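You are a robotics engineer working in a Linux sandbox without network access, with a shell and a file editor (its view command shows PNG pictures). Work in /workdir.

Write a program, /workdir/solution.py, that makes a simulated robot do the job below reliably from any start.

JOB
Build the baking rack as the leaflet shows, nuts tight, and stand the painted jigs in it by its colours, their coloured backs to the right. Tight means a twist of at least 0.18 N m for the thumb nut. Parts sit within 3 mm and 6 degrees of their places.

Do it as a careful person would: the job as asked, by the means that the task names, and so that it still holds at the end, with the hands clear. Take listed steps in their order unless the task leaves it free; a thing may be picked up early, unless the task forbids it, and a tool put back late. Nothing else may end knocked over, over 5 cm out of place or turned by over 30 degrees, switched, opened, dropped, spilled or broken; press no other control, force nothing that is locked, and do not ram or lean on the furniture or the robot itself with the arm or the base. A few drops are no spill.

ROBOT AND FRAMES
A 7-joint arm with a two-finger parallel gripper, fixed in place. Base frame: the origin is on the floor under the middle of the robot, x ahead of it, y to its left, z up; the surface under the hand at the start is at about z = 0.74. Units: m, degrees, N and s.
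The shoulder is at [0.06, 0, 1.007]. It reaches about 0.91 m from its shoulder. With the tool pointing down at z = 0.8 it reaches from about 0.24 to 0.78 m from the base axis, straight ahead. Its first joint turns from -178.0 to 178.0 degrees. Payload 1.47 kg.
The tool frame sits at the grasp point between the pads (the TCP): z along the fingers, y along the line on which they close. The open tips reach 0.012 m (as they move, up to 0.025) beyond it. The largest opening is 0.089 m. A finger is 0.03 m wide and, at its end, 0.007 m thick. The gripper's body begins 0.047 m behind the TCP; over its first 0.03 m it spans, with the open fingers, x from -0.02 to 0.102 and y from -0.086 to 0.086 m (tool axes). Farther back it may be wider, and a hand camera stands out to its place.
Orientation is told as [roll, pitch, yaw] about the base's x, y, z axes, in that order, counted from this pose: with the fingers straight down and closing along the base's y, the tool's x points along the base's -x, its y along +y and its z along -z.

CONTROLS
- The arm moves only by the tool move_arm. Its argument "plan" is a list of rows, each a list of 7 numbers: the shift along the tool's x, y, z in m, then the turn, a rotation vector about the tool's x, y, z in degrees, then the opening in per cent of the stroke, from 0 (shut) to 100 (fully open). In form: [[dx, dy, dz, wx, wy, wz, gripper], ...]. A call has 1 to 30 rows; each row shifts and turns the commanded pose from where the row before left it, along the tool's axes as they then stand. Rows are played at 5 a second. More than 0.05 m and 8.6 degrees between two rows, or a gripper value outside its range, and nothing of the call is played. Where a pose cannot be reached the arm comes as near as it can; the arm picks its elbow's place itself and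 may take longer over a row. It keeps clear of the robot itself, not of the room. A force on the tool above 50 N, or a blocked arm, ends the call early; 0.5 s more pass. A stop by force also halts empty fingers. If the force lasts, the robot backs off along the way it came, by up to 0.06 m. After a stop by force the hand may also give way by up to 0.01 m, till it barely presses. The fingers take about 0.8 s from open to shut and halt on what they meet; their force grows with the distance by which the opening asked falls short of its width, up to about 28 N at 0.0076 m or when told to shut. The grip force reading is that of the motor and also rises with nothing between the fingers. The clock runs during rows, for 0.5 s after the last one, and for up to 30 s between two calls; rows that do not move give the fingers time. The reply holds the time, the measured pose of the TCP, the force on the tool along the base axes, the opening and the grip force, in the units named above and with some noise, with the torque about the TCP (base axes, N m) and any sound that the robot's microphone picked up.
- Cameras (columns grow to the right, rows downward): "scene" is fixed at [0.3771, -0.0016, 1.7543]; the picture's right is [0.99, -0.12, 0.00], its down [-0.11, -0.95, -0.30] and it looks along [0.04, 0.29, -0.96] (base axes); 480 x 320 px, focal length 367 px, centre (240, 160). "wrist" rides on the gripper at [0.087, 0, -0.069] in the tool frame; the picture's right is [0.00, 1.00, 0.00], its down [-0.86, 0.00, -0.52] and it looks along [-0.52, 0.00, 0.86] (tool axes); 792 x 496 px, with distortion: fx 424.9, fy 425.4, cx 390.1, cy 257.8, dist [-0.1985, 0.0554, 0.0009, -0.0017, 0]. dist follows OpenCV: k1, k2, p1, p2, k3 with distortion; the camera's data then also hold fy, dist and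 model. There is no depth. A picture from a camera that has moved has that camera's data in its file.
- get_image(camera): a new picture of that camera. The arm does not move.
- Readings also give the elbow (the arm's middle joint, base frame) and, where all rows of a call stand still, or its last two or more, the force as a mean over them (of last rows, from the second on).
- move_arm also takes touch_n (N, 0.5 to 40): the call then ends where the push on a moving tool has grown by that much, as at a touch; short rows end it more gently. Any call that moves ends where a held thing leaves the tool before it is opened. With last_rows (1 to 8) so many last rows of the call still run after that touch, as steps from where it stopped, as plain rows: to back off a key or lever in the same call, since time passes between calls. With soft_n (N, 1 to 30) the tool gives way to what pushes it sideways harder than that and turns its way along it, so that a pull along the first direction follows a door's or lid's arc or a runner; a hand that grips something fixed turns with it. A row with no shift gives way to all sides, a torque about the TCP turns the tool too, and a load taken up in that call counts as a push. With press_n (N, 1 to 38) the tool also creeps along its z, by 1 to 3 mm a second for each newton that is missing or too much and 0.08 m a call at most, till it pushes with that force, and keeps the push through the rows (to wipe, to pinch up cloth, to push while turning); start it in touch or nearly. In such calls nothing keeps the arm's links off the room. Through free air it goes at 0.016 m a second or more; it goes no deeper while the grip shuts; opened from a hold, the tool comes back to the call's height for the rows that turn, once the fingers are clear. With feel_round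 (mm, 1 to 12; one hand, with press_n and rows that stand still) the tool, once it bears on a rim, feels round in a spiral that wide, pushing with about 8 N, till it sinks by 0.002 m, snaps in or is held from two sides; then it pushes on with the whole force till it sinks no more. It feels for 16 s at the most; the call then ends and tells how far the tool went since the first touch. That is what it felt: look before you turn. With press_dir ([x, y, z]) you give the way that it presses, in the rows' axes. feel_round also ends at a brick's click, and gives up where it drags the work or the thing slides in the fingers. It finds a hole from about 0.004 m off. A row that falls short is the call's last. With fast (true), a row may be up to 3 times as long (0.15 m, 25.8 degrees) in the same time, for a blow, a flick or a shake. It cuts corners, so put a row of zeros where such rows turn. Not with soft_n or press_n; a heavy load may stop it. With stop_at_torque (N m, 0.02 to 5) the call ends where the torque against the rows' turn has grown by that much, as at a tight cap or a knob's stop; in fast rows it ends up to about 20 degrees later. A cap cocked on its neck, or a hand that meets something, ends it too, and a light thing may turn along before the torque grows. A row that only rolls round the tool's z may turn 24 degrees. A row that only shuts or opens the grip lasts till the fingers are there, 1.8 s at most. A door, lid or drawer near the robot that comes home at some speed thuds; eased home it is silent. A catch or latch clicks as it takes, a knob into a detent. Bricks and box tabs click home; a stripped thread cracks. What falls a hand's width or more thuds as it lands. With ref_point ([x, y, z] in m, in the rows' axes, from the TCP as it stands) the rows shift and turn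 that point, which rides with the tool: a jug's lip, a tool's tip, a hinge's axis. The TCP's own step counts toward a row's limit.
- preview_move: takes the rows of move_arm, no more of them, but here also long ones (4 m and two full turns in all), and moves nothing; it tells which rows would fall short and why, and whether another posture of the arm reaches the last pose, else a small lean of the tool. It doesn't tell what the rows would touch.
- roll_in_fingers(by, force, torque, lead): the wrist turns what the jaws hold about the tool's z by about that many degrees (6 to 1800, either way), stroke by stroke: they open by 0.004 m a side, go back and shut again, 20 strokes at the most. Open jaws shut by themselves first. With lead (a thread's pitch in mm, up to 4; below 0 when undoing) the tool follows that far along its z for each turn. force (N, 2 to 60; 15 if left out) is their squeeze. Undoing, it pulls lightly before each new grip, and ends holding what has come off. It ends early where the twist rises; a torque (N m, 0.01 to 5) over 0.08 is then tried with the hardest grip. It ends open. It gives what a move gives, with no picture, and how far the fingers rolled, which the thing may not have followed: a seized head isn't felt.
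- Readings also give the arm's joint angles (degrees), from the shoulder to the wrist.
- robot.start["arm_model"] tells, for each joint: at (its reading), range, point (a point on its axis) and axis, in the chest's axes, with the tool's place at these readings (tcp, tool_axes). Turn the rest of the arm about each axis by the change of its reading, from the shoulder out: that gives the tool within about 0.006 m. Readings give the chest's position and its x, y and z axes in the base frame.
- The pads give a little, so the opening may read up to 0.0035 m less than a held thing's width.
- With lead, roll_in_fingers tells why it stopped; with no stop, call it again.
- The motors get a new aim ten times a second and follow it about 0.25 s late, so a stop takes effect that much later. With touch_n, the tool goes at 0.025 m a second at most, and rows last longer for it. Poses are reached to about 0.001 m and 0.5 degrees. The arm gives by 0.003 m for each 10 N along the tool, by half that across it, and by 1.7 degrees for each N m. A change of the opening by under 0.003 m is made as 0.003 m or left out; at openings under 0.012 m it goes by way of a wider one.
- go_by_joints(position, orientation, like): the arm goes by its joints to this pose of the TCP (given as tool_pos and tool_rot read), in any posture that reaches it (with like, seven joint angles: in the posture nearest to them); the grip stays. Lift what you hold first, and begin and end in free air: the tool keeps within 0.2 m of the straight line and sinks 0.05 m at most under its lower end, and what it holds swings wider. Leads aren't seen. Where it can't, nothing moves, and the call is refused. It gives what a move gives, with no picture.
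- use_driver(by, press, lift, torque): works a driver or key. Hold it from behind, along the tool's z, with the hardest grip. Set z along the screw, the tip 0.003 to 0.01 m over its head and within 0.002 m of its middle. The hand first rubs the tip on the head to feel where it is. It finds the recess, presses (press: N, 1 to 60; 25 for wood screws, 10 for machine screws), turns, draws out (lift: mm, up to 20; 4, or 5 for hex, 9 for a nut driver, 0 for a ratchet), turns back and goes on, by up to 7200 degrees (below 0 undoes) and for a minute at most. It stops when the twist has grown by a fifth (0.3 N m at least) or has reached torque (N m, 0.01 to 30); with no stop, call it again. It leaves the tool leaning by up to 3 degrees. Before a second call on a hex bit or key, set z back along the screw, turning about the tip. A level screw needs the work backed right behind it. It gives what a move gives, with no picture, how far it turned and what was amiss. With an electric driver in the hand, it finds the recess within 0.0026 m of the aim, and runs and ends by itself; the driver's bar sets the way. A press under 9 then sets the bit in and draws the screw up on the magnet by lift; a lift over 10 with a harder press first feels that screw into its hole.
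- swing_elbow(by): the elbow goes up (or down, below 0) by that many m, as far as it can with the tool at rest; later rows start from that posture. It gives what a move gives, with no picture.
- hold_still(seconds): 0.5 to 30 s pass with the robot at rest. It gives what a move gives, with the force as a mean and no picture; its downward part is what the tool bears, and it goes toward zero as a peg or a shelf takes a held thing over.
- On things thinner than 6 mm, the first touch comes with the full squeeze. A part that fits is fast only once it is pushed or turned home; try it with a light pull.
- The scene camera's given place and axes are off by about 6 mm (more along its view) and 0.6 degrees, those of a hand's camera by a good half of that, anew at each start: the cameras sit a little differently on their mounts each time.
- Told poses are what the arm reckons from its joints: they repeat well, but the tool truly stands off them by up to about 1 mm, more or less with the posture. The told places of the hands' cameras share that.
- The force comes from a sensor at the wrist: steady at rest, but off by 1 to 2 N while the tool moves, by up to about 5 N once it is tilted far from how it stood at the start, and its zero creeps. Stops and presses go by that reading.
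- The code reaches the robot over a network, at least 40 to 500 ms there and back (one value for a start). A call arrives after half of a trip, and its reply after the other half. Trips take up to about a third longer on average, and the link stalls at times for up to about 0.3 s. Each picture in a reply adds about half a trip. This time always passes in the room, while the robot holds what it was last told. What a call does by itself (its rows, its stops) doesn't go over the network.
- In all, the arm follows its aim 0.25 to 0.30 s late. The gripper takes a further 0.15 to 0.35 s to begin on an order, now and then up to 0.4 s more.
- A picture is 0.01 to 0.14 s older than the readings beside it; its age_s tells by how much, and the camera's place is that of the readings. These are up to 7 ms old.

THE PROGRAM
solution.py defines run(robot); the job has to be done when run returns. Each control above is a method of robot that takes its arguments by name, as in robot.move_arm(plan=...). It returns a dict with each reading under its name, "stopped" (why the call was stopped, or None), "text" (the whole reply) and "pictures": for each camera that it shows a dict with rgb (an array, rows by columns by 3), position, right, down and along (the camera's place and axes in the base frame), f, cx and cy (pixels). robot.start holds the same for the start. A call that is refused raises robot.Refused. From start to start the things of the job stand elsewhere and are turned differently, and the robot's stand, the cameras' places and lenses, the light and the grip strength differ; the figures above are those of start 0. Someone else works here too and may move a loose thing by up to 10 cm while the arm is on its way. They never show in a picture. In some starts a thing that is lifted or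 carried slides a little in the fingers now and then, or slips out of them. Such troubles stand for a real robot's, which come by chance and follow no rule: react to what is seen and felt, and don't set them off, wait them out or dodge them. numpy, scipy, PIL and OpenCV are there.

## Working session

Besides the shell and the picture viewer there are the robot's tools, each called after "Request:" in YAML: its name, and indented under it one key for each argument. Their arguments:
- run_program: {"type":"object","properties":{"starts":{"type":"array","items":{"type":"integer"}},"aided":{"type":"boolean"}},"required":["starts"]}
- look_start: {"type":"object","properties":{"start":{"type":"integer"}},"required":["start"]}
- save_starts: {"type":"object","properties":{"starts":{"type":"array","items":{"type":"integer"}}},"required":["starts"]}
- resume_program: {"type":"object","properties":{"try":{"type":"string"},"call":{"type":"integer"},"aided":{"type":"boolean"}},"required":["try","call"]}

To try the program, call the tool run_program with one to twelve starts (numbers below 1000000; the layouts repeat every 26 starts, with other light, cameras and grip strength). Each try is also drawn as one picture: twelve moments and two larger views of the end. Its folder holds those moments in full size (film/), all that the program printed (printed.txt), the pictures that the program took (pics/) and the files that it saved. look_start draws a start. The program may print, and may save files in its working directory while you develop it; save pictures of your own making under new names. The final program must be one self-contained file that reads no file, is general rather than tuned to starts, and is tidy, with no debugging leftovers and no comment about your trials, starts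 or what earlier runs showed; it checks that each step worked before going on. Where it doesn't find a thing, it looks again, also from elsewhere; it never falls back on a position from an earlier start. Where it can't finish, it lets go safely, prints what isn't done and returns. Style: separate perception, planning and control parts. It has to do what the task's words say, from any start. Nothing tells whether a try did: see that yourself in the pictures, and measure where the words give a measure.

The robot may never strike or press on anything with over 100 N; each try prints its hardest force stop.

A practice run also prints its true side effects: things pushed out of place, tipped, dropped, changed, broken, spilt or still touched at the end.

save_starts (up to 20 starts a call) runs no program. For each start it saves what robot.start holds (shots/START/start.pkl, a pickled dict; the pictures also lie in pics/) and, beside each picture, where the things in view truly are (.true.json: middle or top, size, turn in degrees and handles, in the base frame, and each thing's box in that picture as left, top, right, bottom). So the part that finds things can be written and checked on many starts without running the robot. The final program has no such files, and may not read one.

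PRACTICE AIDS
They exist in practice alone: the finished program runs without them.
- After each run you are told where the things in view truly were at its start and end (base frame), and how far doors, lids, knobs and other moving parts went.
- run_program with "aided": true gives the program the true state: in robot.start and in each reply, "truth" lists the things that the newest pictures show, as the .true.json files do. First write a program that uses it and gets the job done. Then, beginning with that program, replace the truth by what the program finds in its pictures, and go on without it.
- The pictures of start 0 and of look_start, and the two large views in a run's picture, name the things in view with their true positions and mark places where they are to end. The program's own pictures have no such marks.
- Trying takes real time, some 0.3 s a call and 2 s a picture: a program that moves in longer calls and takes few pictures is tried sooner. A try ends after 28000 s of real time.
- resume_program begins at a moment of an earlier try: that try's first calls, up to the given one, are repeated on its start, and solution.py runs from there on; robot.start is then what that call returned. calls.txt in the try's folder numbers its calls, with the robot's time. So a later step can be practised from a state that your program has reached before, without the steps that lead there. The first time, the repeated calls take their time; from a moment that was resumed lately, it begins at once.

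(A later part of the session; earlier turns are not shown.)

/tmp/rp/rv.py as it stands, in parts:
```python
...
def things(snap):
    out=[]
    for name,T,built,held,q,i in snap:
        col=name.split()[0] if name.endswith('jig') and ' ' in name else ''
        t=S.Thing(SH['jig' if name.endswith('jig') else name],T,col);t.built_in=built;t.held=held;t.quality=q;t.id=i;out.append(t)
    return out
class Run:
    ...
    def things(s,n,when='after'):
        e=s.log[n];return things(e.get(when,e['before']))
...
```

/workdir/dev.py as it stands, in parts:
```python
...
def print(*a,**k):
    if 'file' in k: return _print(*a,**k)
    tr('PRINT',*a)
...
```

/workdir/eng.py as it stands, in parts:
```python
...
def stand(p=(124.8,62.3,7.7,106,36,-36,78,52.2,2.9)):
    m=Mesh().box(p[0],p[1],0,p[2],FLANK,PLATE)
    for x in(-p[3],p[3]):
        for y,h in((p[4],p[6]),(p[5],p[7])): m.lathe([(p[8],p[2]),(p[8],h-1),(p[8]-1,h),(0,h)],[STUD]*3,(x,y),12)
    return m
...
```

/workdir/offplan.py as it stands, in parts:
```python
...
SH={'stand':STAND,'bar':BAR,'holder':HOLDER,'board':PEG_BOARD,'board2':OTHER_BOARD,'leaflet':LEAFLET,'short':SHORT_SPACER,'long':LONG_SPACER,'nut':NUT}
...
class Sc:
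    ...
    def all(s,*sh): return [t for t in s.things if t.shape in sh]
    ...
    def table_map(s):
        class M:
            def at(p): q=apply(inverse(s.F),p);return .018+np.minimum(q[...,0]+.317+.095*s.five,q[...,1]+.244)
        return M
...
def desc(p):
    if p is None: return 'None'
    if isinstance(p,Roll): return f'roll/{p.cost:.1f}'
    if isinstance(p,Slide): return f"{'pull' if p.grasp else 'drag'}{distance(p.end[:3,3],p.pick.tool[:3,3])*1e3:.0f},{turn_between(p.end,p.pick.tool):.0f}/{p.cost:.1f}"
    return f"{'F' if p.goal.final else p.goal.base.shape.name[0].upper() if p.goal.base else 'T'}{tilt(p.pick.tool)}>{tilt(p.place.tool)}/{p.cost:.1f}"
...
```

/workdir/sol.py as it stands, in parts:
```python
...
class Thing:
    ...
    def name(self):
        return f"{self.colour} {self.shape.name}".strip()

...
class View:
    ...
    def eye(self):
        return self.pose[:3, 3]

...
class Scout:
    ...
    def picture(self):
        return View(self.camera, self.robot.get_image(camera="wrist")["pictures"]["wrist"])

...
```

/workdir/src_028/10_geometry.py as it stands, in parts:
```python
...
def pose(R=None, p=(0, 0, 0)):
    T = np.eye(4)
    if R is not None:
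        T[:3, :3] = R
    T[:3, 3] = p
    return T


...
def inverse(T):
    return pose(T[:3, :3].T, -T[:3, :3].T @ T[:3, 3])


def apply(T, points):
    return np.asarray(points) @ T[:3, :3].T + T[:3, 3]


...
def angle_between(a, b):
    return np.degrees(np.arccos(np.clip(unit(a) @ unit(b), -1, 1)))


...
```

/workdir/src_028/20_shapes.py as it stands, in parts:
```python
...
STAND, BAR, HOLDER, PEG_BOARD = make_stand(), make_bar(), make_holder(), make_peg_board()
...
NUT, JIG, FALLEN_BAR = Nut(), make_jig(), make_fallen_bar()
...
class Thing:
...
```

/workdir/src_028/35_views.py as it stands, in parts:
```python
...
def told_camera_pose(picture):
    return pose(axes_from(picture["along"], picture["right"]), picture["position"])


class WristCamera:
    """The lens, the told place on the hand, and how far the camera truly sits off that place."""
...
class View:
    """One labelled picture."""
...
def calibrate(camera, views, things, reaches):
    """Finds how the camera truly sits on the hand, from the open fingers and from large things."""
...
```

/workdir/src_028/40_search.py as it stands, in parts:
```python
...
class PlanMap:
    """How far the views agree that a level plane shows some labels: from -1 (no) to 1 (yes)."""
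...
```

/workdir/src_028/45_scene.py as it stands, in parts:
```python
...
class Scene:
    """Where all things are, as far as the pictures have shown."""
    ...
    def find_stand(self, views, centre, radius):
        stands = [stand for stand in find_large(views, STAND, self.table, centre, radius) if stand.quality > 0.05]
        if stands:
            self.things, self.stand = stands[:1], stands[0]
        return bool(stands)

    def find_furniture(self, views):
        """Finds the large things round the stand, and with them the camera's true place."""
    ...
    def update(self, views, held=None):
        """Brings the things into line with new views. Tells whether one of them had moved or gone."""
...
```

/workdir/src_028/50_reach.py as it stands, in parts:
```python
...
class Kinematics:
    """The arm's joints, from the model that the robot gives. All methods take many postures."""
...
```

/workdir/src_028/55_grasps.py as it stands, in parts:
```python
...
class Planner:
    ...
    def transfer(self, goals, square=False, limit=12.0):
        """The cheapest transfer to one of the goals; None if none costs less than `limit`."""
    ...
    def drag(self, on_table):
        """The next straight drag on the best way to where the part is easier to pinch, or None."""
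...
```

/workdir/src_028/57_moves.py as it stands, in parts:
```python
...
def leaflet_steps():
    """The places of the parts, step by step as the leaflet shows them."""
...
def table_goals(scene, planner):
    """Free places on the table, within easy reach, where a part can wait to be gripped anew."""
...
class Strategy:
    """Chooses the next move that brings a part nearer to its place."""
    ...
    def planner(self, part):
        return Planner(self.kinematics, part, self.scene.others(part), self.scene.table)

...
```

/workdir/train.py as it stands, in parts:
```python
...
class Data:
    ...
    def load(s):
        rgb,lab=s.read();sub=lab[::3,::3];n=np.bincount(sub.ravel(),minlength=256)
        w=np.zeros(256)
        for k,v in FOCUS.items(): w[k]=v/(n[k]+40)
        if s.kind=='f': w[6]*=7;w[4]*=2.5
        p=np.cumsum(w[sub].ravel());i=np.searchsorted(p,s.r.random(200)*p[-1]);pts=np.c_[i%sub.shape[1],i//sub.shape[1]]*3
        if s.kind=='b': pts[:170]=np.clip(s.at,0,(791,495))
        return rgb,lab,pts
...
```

View /workdir/ends.png

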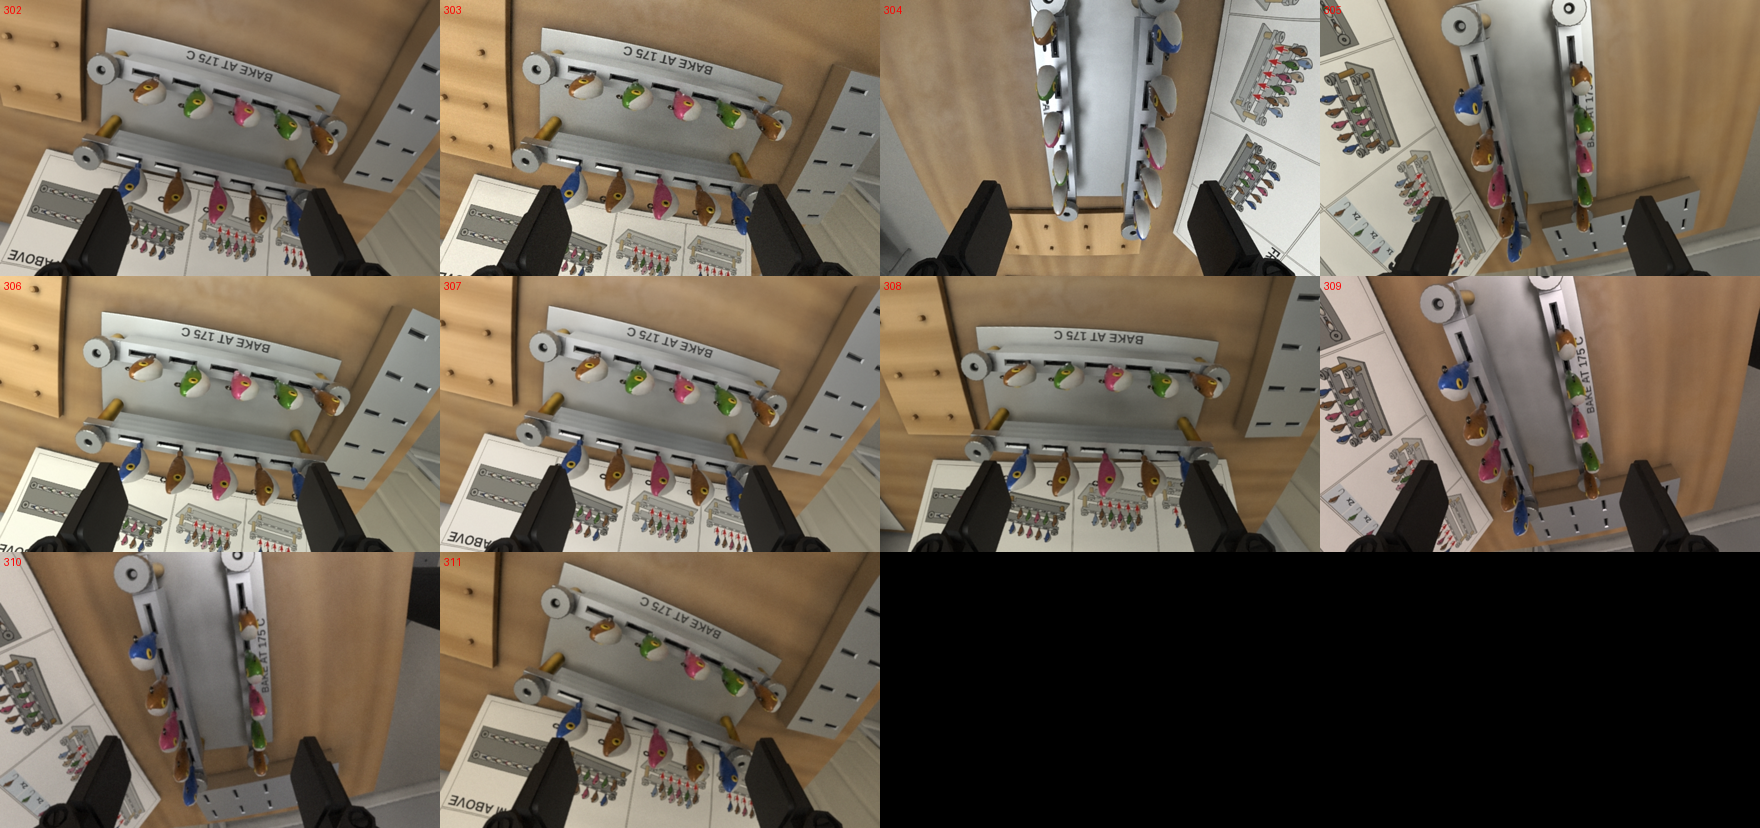

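```bash
cd /workdir; cat > fv.py <<'E'
"""views of a run without a log"""
import glob,json,os,re,numpy as np,cv2
from PIL import Image
from sol import *
class FRun:
    def __init__(s,name):
        a,b=name.split('_');s.d=f'/workdir/runs/{int(a):03d}_start{b}'
        s.ids=sorted(int(os.path.basename(f).split('_')[0]) for f in glob.glob(s.d+'/pics/*_wrist.json'))
        s.meta={n:json.load(open(f'{s.d}/pics/{n:03d}_wrist.json')) for n in s.ids}
        s.calls=[l.split() for l in open(s.d+'/calls.txt') if l[0].isdigit()]
        s.t=dict(zip(s.ids[1:],[float(c[1]) for c in s.calls if c[3]=='get_image']))
    def pic(s,n): return dict(s.meta[n],rgb=np.array(Image.open(f'{s.d}/pics/{n:03d}_wrist.png').convert('RGB')))
    def px(s,n,p):
        m=s.meta[n];d=np.array(p)-m['position'];q=np.array([m['right'],m['down'],m['along']])@d
        if q[2]<.02: return None
        u=q[:2]/q[2];r=u@u
        if r>1.4: return None
        u=u*(1+m['dist'][0]*r+m['dist'][1]*r*r)*m['f']+(m['cx'],m['cy'])
        return (u,np.linalg.norm(d)) if 10<u[0]<780 and 10<u[1]<486 else None
    def crops(s,p,t0=0,t1=1e9,count=12,half=.05,far=.33,size=260,cols=6,out='crop.png'):
        L=[n for n in s.ids[1:] if t0<=s.t[n]<=t1 and (x:=s.px(n,p)) and x[1]<far];L=[L[int(k)] for k in np.linspace(0,len(L)-1,min(count,len(L)))];T=[]
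        for n in L:
            u,d=s.px(n,p);k=size/2/(half/d*425);im=cv2.warpAffine(s.pic(n)['rgb'],np.array([[k,0,size/2-k*u[0]],[0,k,size/2-k*u[1]]]),(size,size),flags=cv2.INTER_CUBIC)
            cv2.putText(im,f'{n} {s.t[n]:.0f}s',(3,14),0,.5,(255,0,0),1);T.append(im)
        T+=[0*T[0]]*(-len(T)%cols);cv2.imwrite(out,np.vstack([np.hstack(T[k:k+cols]) for k in range(0,len(T),cols)])[...,::-1]);return L
    def sheet(s,L,cols=4,w=396,out='crop.png'):
        T=[]
        for n in L:
            im=cv2.resize(s.pic(n)['rgb'],(w,w*496//792),interpolation=cv2.INTER_AREA);cv2.putText(im,f'{n} {s.t[n]:.0f}s',(3,14),0,.5,(255,0,0),1);T.append(im)
        T+=[0*T[0]]*(-len(T)%cols);cv2.imwrite(out,np.vstack([np.hstack(T[k:k+cols]) for k in range(0,len(T),cols)])[...,::-1])
E
python - <<'E'
from fv import *
R=FRun('28_300');print(len(R.ids),len(R.t));print(R.crops((.543,.157,.752),1380,2000,12))
R=FRun('28_301');print([(n,R.t[n]) for n in R.ids[1:]][::12])
E
head -3 runs/028_start300/calls.txt; cat src/35_views.py | sed -n 1,110p
```

```text
277 276
[510, 533, 560, 584, 621, 647, 681, 697, 732, 759, 783, 820]
[(2, 1.6), (32, 41.6), (80, 140.3), (142, 243.2), (200, 345.9), (259, 593.9), (320, 958.0), (380, 1213.4), (434, 1305.8), (488, 1422.2), (552, 1536.7), (605, 1626.3), (667, 1741.1), (721, 1865.9), (775, 1986.2), (799, 2019.3), (844, 2111.2), (911, 2229.3), (963, 2313.5), (1002, 2379.5), (1026, 2415.0), (1051, 2451.3), (1075, 2492.1), (1099, 2527.9), (1125, 2566.3), (1149, 2600.4), (1174, 2638.4), (1200, 2678.6), (1225, 2710.6), (1250, 2746.3), (1274, 2778.9), (1298, 2814.3), (1323, 2847.0), (1347, 2895.9), (1372, 2930.9), (1396, 2969.5), (1421, 3002.0), (1449, 3046.9), (1473, 3080.8), (1497, 3121.1), (1522, 3167.5), (1546, 3203.9), (1570, 3241.6), (1594, 3279.2), (1619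, 3313.8), (1647, 3353.1)]
1 1.7 s go_by_joints
2 1.9 s get_image
3 6.8 s go_by_joints
# ======================================================================================
# Perception: pictures and the fitting of models to them
# ======================================================================================

OUTLINE_BLOOM = 0.27                              # pixels by which the labeller widens a small part


def told_tool_pose(reading):
    turn = Rotation.from_euler("xyz", reading["tool_rot"], degrees=True).as_matrix()
    return pose(turn @ TOOL_DOWN, reading["tool_pos"])


def told_camera_pose(picture):
    return pose(axes_from(picture["along"], picture["right"]), picture["position"])


class WristCamera:
    """The lens, the told place on the hand, and how far the camera truly sits off that place."""

    def __init__(self, start):
        picture = start["pictures"]["wrist"]
        self.size = np.array(picture["rgb"].shape[1::-1])
        self.focal = np.array([picture["f"], picture.get("fy", picture["f"])])
        self.centre = np.array([picture["cx"], picture["cy"]])
        self.distortion = np.array(picture.get("dist", np.zeros(5)), float)
        self.mount = inverse(told_tool_pose(start)) @ told_camera_pose(picture)
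        self.correction = np.eye(4)
        self.labeller = PixelLabeller()

    def project(self, points):
        """The pixels of points in the camera's frame, and whether they lie in the picture."""
        k1, k2, p1, p2, k3 = self.distortion
        depth = np.maximum(points[..., 2], 1e-3)
        x, y = points[..., 0] / depth, points[..., 1] / depth
        square = np.minimum(x * x + y * y, 4)
        scale = 1 + square * (k1 + square * (k2 + square * k3))
        u = (x * scale + 2 * p1 * x * y + p2 * (square + 2 * x * x)) * self.focal[0] + self.centre[0]
        v = (y * scale + p1 * (square + 2 * y * y) + 2 * p2 * x * y) * self.focal[1] + self.centre[1]
        inside = (depth > 0.03) & (u > 3) & (v > 3) & (u < self.size[0] - 4) & (v < self.size[1] - 4)
        return np.stack([u, v], axis=-1), inside

    def ray(self, pixel):
        matrix = np.array([[self.focal[0], 0, self.centre[0]], [0, self.focal[1], self.centre[1]],
                           [0, 0, 1]])
        flat = cv2.undistortPoints(np.array([[pixel]], float), matrix, self.distortion)
        return np.append(flat.ravel(), 1)


class View:
    """One labelled picture."""

    def __init__(self, camera, picture):
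        self.camera = camera
        self.told = told_camera_pose(picture)
        self.tool = self.told @ inverse(camera.mount)
        self.labels = camera.labeller(picture["rgb"])

    @property
    def pose(self):
        return self.told @ self.camera.correction

    @property
    def eye(self):
        return self.pose[:3, 3]

    def project(self, points):
        return self.camera.project(apply(inverse(self.pose), points))

    def region(self, labels):
        """Where the picture shows one of the labels."""
        return ((labels >> np.arange(32)) & 1).astype(np.uint8)[self.labels[0]]

    def label_at(self, pixels):
        column, row = np.moveaxis(np.clip(pixels + 0.5, 0, self.camera.size - 1).astype(int), -1, 0)
        return 1 << self.labels[0][row, column].astype(int)

    def belief(self, labels, pixels):
        """How likely it is that these places, between pixels too, show one of the labels."""
        pixels = np.clip(pixels, 0, self.camera.size - 1.001)
        corner = pixels.astype(int)
        part, total = pixels - corner, 0
        for i, j in itertools.product((0, 1), repeat=2):
            first, second, share = self.labels[:, corner[..., 1] + j, corner[..., 0] + i]
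            value = ((labels >> first) & 1) * share + ((labels >> second) & 1) * (255 - share)
            total = total + value * np.abs((1 - i - part[..., 0]) * (1 - j - part[..., 1]))
        return total / 255

    def unhidden(self, points, blocks=None):
        """The pixels of the points, and which of them neither a block nor a finger hides."""
        pixels, seen = self.project(points)
        seen &= self.label_at(pixels) != FINGER
        if blocks and seen.any():
            seen[seen] = ~blocks.hide(self.eye, points[seen])
        return pixels, seen


class Blocks:
    """The solid cores of some things, which hide what lies behind them."""

    def __init__(self, things):
        boxes = [(thing.pose @ place, half) for thing in things for place, half in thing.shape.boxes]
        places = np.reshape([place for place, _ in boxes], (-1, 4, 4))
        self.axes, self.centres = places[:, :3, :3], places[:, :3, 3]
        self.halves = np.reshape([half for _, half in boxes], (-1, 3)) - MM

    def hide(self, eye, points):
        rays, offsets = points - eye, self.centres - eye
        aim, ranges = unit(rays.mean(axis=0)), np.linalg.norm(offsets, axis=1)
        cone = np.arccos(np.clip(unit(rays) @ aim, -1, 1)).max()
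        spans = np.linalg.norm(self.halves, axis=1) / ranges
```

View /workdir/crop.png

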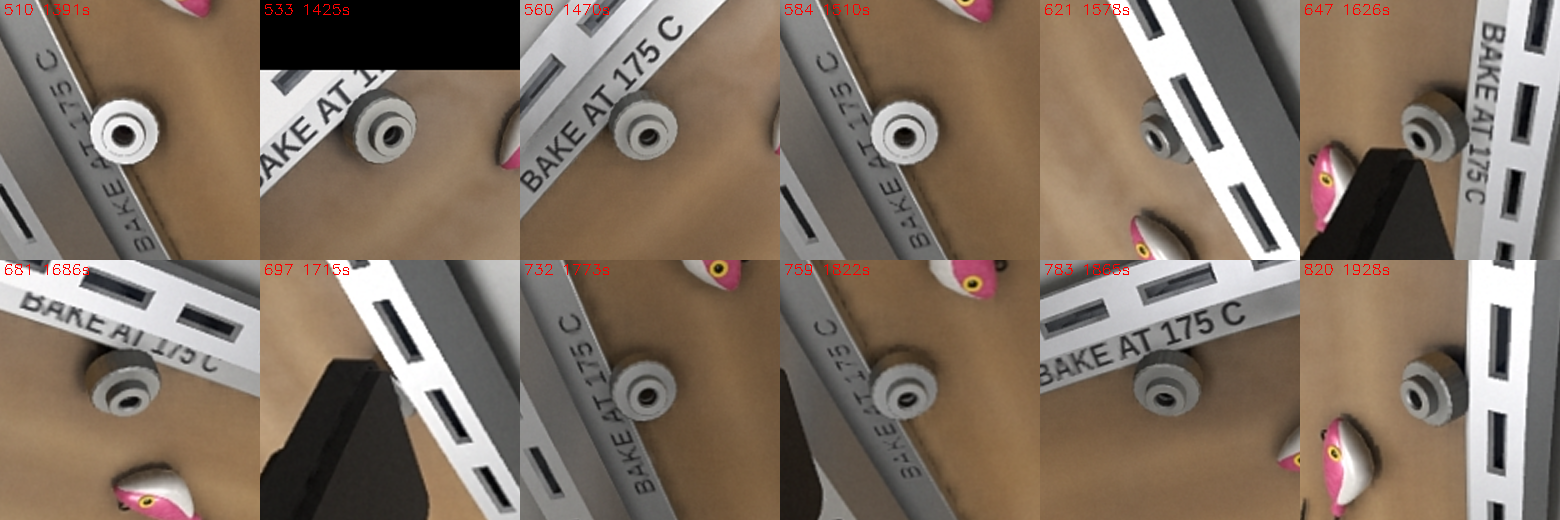

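View /workdir/runs/028_start301/film.png

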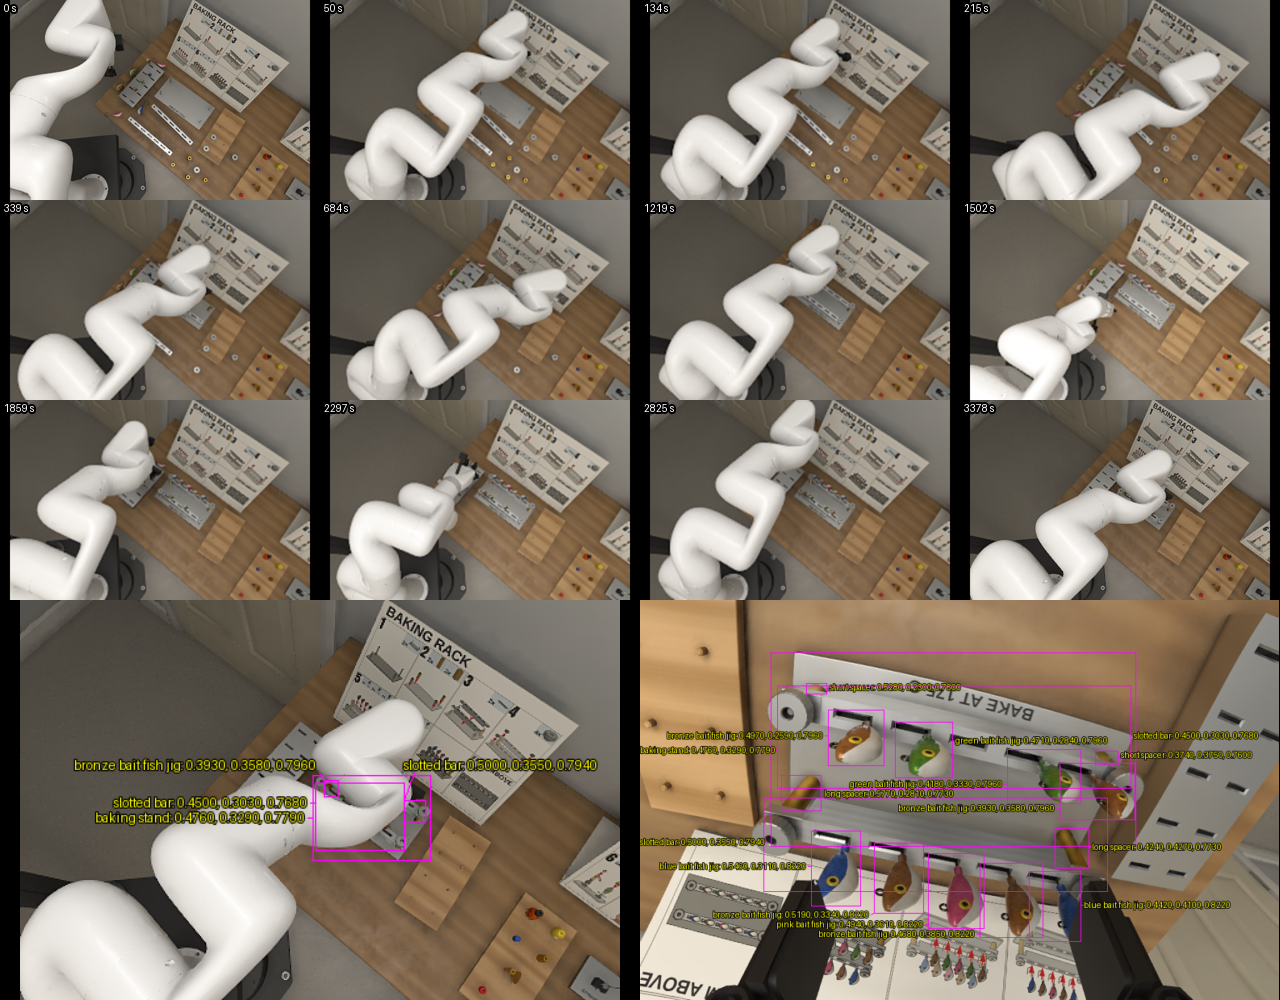

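Request:
save_starts:
  starts: [300,301]

```text
shots/300: start.pkl, pics/000_scene.true.json, pics/000_wrist.true.json
shots/301: start.pkl, pics/000_scene.true.json, pics/000_wrist.true.json
```

```bash
cd /workdir; python - <<'E'
from fv import *
R=FRun('28_301')
L=[n for n in R.ids[1:] if 1290<R.t[n]<2020];print(len(L))
# frames with the most pink pixels near the fingers
import pickle
cam=WristCamera(pickle.load(open('shots/301/start.pkl','rb'))) if os.path.exists('shots/301/start.pkl') else None
for n in L:
    im=R.pic(n)['rgb'].astype(int);m=(im[...,0]-im[...,1]>60)&(im[...,2]-im[...,1]>12);c=m[200:430,330:450].sum()
    if c>400: print(n,R.t[n],c,R.meta[n]['position'])
E
cat scn.py | head -40
```

```text
86
453 1356.1 695 [0.1745, 0.2983, 1.0242]
456 1363.4 1863 [0.175, 0.2987, 0.9163]
462 1373.4 1225 [0.1755, 0.2998, 1.0239]
504 1447.8 727 [0.5656, 0.4089, 0.9905]
539 1516.5 921 [0.4222, 0.24, 0.9539]
579 1581.6 439 [0.617, 0.2715, 0.9904]
628 1673.3 919 [0.4212, 0.24, 0.9538]
750 1933.6 1606 [0.4169, 0.5994, 0.8834]
759 1951.4 981 [0.3242, 0.7095, 0.9669]
761 1954.5 787 [0.4557, 0.5759, 0.9672]
767 1974.3 1109 [0.4013, 0.538, 0.8722]
"""scene of a run at picture n, for planning offline"""
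from replay import *
import offplan as OP
def load(r,n=-1):
    R=Run(r);n%=len(R.log);lay=int(R.d.split('start')[1])%26;sc=Scene(R.cam,np.array([.06,0,1.007]));sc.table=R.log[n]['table'];sc.things=R.things(n);sc.stand=sc.all(STAND)[0]
    f=f'/tmp/lab/map_{r}.pkl'
    if os.path.exists(f): m=PlanMap.__new__(PlanMap);m.origin,m.values=pickle.load(open(f,'rb'));sc.table_map=m
    else: sc.map_table([cview(R,k) for k in groups(R)[0]]);pickle.dump((sc.table_map.origin,sc.table_map.values),open(f,'wb'))
    kin=Kinematics(pickle.load(open(f'/workdir/shots/{lay}/start.pkl','rb')));steps=leaflet_steps()
    for p in itertools.chain(*steps):
        for t in sc.things:
            if t.built_in and t.shape is p.shape and misfit(t,p,sc.stand)<1: p.part=t
    return R,sc,Strategy(kin,sc,steps)
def top(sc,c,h=.15,px=.0006,name='',marks=()):
    T=Terrain(sc.things,sc.table,np.array([.06,0,1]));s=np.arange(-h,h,px);A=sc.stand.pose[:3,:3]*(1 if sc.stand.pose[0,0]>0 else [-1,-1,1]);P=c+np.dstack([*np.meshgrid(s,-s),np.zeros((len(s),)*2)])@A.T
    z=T.height_at(P)-sc.table;im=cv2.applyColorMap(np.uint8(np.clip(z/.09,0,1)*255),cv2.COLORMAP_JET);im[z<.001]=200;im[(z<.001)&~sc.on_table(P)]=150;im[(z<.001)&(sc.table_map.at(P)<0)]=90
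    q=lambda p:tuple(int(v) for v in(((p-c)@A)[:2]*[1,-1]+h)/px)
    cv2.arrowedLine(im,q(c+.08*unit((np.array([.06,0,0])-c)*[1,1,0])),q(c+.12*unit((np.array([.06,0,0])-c)*[1,1,0])),(0,0,0),2);cv2.putText(im,name+' r%.0f'%(distance(c[:2],(.06,0))*1e3),(5,20),0,.6,(255,255,255),2)
    for a,b in marks: cv2.arrowedLine(im,q(a),q(b),(255,0,255),2)
    return im
```

```bash
cd /workdir; python - <<'E'
from fv import *
R=FRun('28_301')
i=R.ids.index(453);R.sheet(R.ids[i-2:i+14])
print([' '.join(c) for c in R.calls if 1350<float(c[1])<1400])
E
```

```text
['401 1353.6 s go_by_joints', '402 1356.0 s go_by_joints', '403 1356.1 s get_image', '404 1358.2 s move_arm', '405 1363.3 s move_arm', '406 1363.4 s get_image', '407 1365.8 s move_arm', '408 1367.3 s move_arm', '409 1369.5 s move_arm', '410 1371.5 s move_arm', '411 1373.2 s move_arm', '412 1373.4 s get_image', '413 1377.9 s go_by_joints', '414 1382.6 s move_arm', '415 1382.7 s get_image', '416 1385.0 s move_arm', '417 1387.9 s move_arm', '418 1389.5 s move_arm', '419 1391.0 s move_arm', '420 1392.3 s move_arm', '421 1393.7 s move_arm', '422 1395.2 s move_arm', '423 1397.0 s move_arm', '424 1399.2 s go_by_joints', '425 1399.3 s get_image']
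```

View /workdir/crop.png

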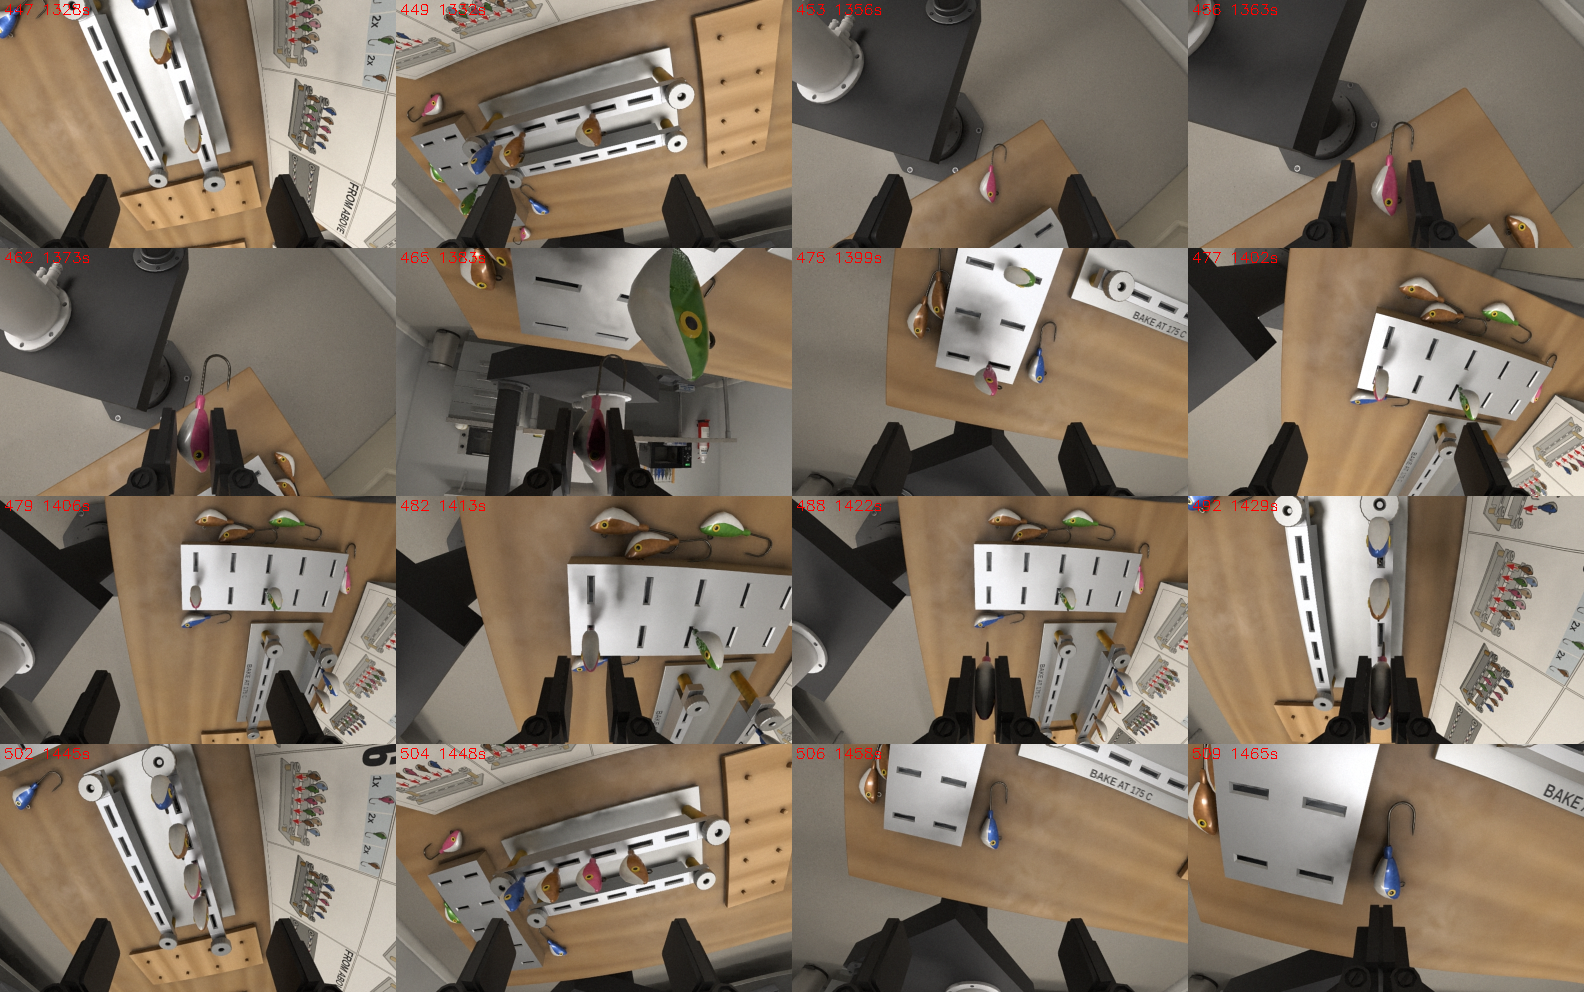

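```bash
cd /workdir; python - <<'E'
from fv import *
R=FRun('28_301')
i=R.ids.index(750);R.sheet(R.ids[i-1:i+15])
print([' '.join(c[1::2]) for c in R.calls if 1930<float(c[1])<2020])
E
```

```text
['1933.5 move_arm', '1933.6 get_image', '1935.5 move_arm', '1937.3 move_arm', '1939.2 move_arm', '1940.6 move_arm', '1946.1 move_arm', '1947.9 move_arm', '1949.8 move_arm', '1951.2 go_by_joints', '1951.4 get_image', '1954.3 go_by_joints', '1954.5 get_image', '1967.0 go_by_joints', '1967.1 get_image', '1969.2 move_arm', '1974.2 move_arm', '1974.3 get_image', '1976.6 move_arm', '1978.1 move_arm', '1979.3 move_arm', '1981.4 move_arm', '1983.1 move_arm', '1985.0 move_arm', '1986.0 go_by_joints', '1986.2 get_image', '1989.1 go_by_joints', '1989.2 get_image', '1992.0 go_by_joints', '1992.2 get_image', '1995.2 go_by_joints', '1995.3 get_image', '1998.1 go_by_joints', '1998.2 get_image', '2000.3 go_by_joints', '2000.4 get_image', '2002.5 go_by_joints', '2002.7 get_image', '2005.8 go_by_joints', '2005.9 get_image', '2007.8 go_by_joints', '2007.9 get_image', '2009.9 go_by_joints', '2010.0 get_image', '2013.2 go_by_joints', '2013.3 get_image', '2016.1 go_by_joints', '2016.3 get_image', '2019.2 go_by_joints', '2019.3 get_image']
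```

View /workdir/crop.png

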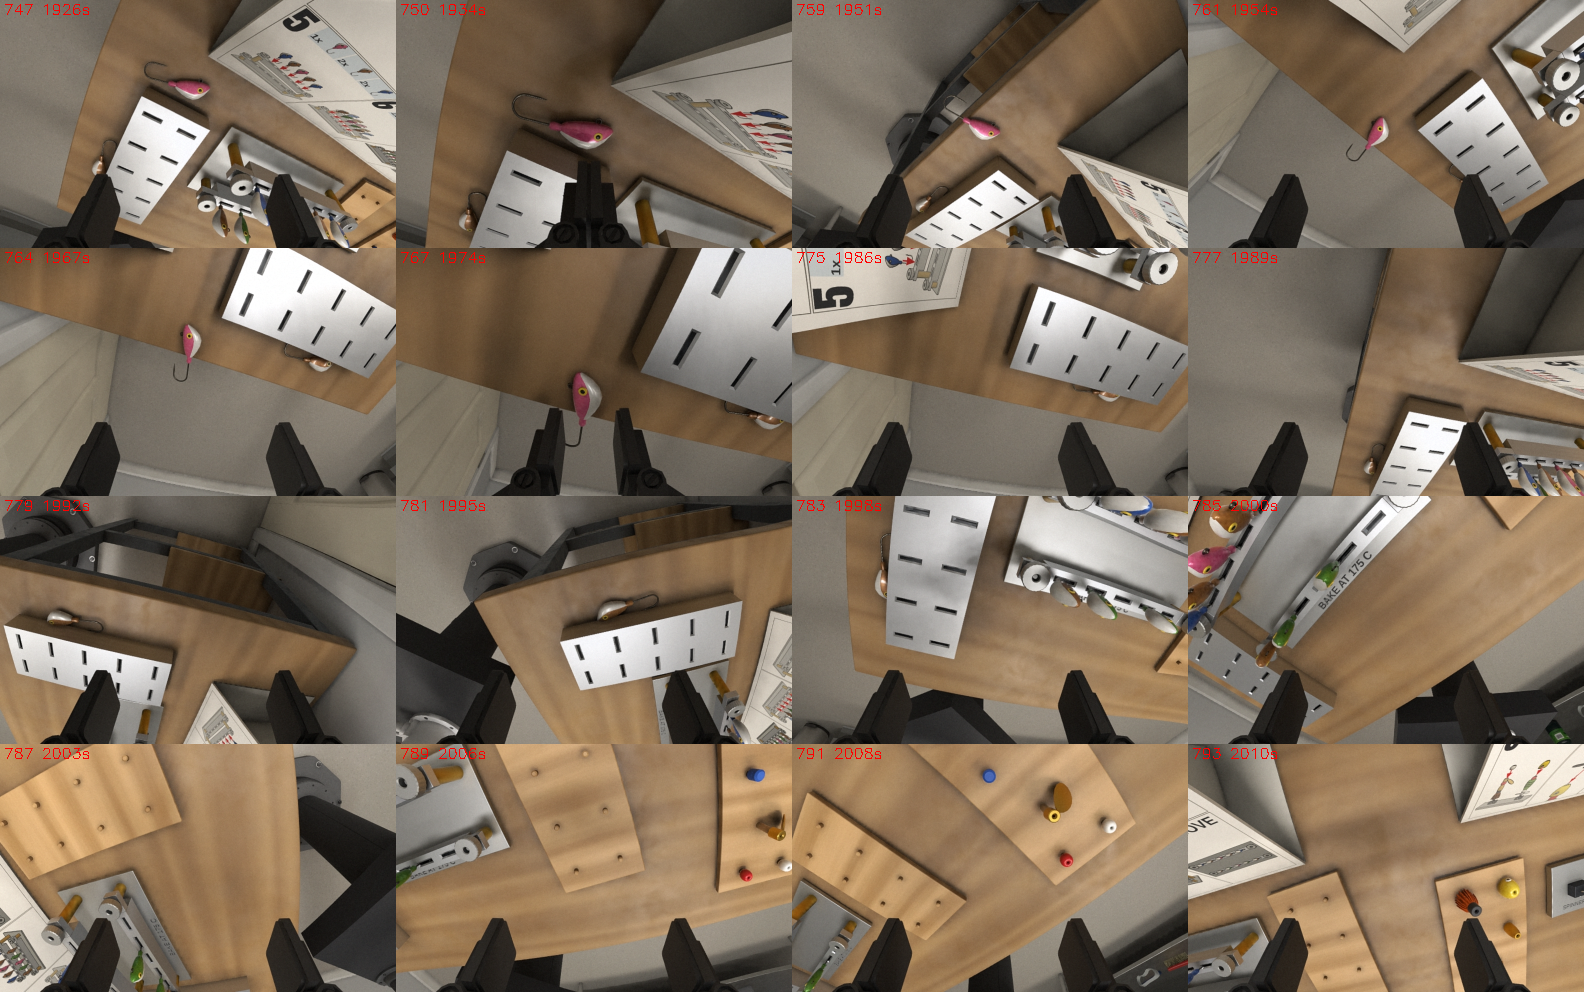

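```bash
cd /workdir; cat >> fv.py <<'E'
import pickle,hashlib,time,sol
def view(R,n):
    if not hasattr(R,'cam'):
        R.start=pickle.load(open(f"/workdir/shots/{R.d.split('start')[1]}/start.pkl",'rb'));R.cam=WristCamera(R.start);R.lab=R.cam.labeller
    f=f'/tmp/lab/{os.path.basename(R.d)}_{n}.npz';os.makedirs('/tmp/lab',exist_ok=True)
    def lab(rgb):
        if os.path.exists(f): return np.load(f)['l']
        l=R.lab(rgb);np.savez_compressed(f,l=l);return l
    R.cam.labeller=lab;return View(R.cam,R.pic(n))
def survey(R):
    V=[view(R,n) for n in R.ids[1:19]];f=f'/tmp/lab/{os.path.basename(R.d)}_survey.pkl';kin=Kinematics(R.start);sc=Scene(R.cam,kin.shoulder)
    if os.path.exists(f):
        R.cam.correction,sc.table,T,m=pickle.load(open(f,'rb'));SH={s.name:s for s in vars(sol).values() if isinstance(s,Shape)}
        sc.things=[Thing(SH[a],b,c,V[:1],q) for a,b,c,q in T];sc.stand=sc.all(STAND)[0];sc.table_map=PlanMap.__new__(PlanMap);sc.table_map.origin,sc.table_map.values=m
    else:
        o=R.start['pictures']['scene'];eye,al=np.array(o['position']),np.array(o['along']);aim=eye+al*(.74-eye[2])/al[2]
        calibrate(R.cam,V[:2],[],(30,20,12,6,3));assert sc.find_stand(V[:2],aim,.27);sc.find_furniture(V[:6]);sc.find_furniture(V)
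        pickle.dump((R.cam.correction,sc.table,[(t.shape.name,t.pose,t.colour,t.quality) for t in sc.things],(sc.table_map.origin,sc.table_map.values)),open(f,'wb'))
    return sc,kin
def built(R,t0,t1,skip=()):
    sc,kin=survey(R);steps=leaflet_steps();sc.things=[t for t in sc.things if t.shape is not BAR];V=[view(R,n) for n in R.ids[1:] if t0<=R.t[n]<=t1]
    for p in itertools.chain(*steps):
        if not any(k in p.name for k in skip): p.part=Thing(p.shape,sc.stand.pose@p.pose,p.colour);p.part.built_in=True;sc.things.append(p.part)
    sc.update(V);return sc,Strategy(kin,sc,steps),V
def show(sc):
    for t in sc.things:
        if not t.built_in: print(t.name,(apply(inverse(sc.stand.pose),t.centre)*1e3).round().tolist(),'tilt %.0f q%.2f'%(angle_between(t.pose[:3,2],Z),t.quality),(sc.stand.pose[:3,:3].T@t.pose[:3,2]).round(2))
E
cat > a300.py <<'E'
from fv import *
import offplan as OP
R=FRun('28_300');sc,st,V=built(R,1420,1490,('jig','front right nut'));print(len(V));show(sc)
nut=[t for t in sc.all(NUT) if not t.built_in][0];P=st.planner(nut);print('grasps',len(P.grasps));t0=time.time()
print(OP.desc(P.transfer(table_goals(sc,P),limit=30)),time.time()-t0);print(OP.desc(P.drag(sc.on_table)),time.time()-t0)
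pickle.dump([(t.shape.name,t.pose,t.colour,t.built_in) for t in sc.things],open('/tmp/lab/s300.pkl','wb'))
E
timeout 300 python a300.py; grep -n "def desc" -A12 offplan.py
```

```text
21
stand [0.0, 0.0, 0.0] tilt 0 q0.66 [0. 0. 1.]
holder [-210.0, -60.0, -0.0] tilt 0 q0.71 [-0. -0.  1.]
peg board [211.0, -104.0, -1.0] tilt 0 q0.43 [0. 0. 1.]
other board [425.0, -66.0, -1.0] tilt 0 q0.50 [0. 0. 1.]
leaflet [-1.0, 114.0, -2.0] tilt 0 q0.66 [-0. -0.  1.]
pink jig [54.0, -113.0, 6.0] tilt 91 q0.80 [-0.96  0.27 -0.02]
blue jig [-136.0, -166.0, 6.0] tilt 90 q0.72 [-0.15  0.99  0.  ]
blue jig [-204.0, -14.0, 66.0] tilt 8 q0.42 [-0.14 -0.01  0.99]
bronze jig [-203.0, -106.0, 67.0] tilt 7 q0.45 [-0.13 -0.01  0.99]
green jig [-203.0, -60.0, 67.0] tilt 6 q0.47 [-0.1  -0.01  1.  ]
pink jig [-282.0, -168.0, 6.0] tilt 93 q0.67 [-0.19 -0.98 -0.06]
bronze jig [-268.0, -66.0, 6.0] tilt 93 q0.46 [ 0.18 -0.98 -0.05]
bronze jig [-247.0, -106.0, 67.0] tilt 7 q0.53 [-0.13 -0.01  0.99]
bronze jig [-266.0, 68.0, 6.0] tilt 90 q0.66 [-0.78 -0.63 -0.  ]
green jig [-270.0, 23.0, 6.0] tilt 93 q0.70 [ 0.64  0.77 -0.05]
29:def desc(p):
30-    if p is None: return 'None'
31-    if isinstance(p,Roll): return f'roll/{p.cost:.1f}'
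32-    if isinstance(p,Slide): return f"{'pull' if p.grasp else 'drag'}{distance(p.end[:3,3],p.pick.tool[:3,3])*1e3:.0f},{turn_between(p.end,p.pick.tool):.0f}/{p.cost:.1f}"
33-    return f"{'F' if p.goal.final else p.goal.base.shape.name[0].upper() if p.goal.base else 'T'}{tilt(p.pick.tool)}>{tilt(p.place.tool)}/{p.cost:.1f}"
34-def swung(st,part,shift):
35-    "crude physics of a drag: the tail gives way"
36-    ter=st.planner(part).terrain;sk=thinned(part.skin,2*MM);c=part.centre;g=ter.height_at(c);a=0
37-    M=lambda s,a:pose(rot(Z,a),c+s*shift)@pose(p=-c)
38-    for s in np.linspace(0,1,int(np.linalg.norm(shift)/.002)+2):
39-        a=min((a,a+4,a-4),key=lambda b:(ter.height_at(apply(M(s,b),sk))>np.maximum(sk[:,2],g)+MM).sum()+1.5*(b!=a))
40-    return M(1,a)
41-if __name__=='__main__':
Traceback (most recent call last):
  File "/workdir/a300.py", line 4, in <module>
    nut=[t for t in sc.all(NUT) if not t.built_in][0];P=st.planner(nut);print('grasps',len(P.grasps));t0=time.time()
        ~~~~~~~~~~~~~~~~~~~~~~~~~~~~~~~~~~~~~~~~~~^^^
IndexError: list index out of range
```

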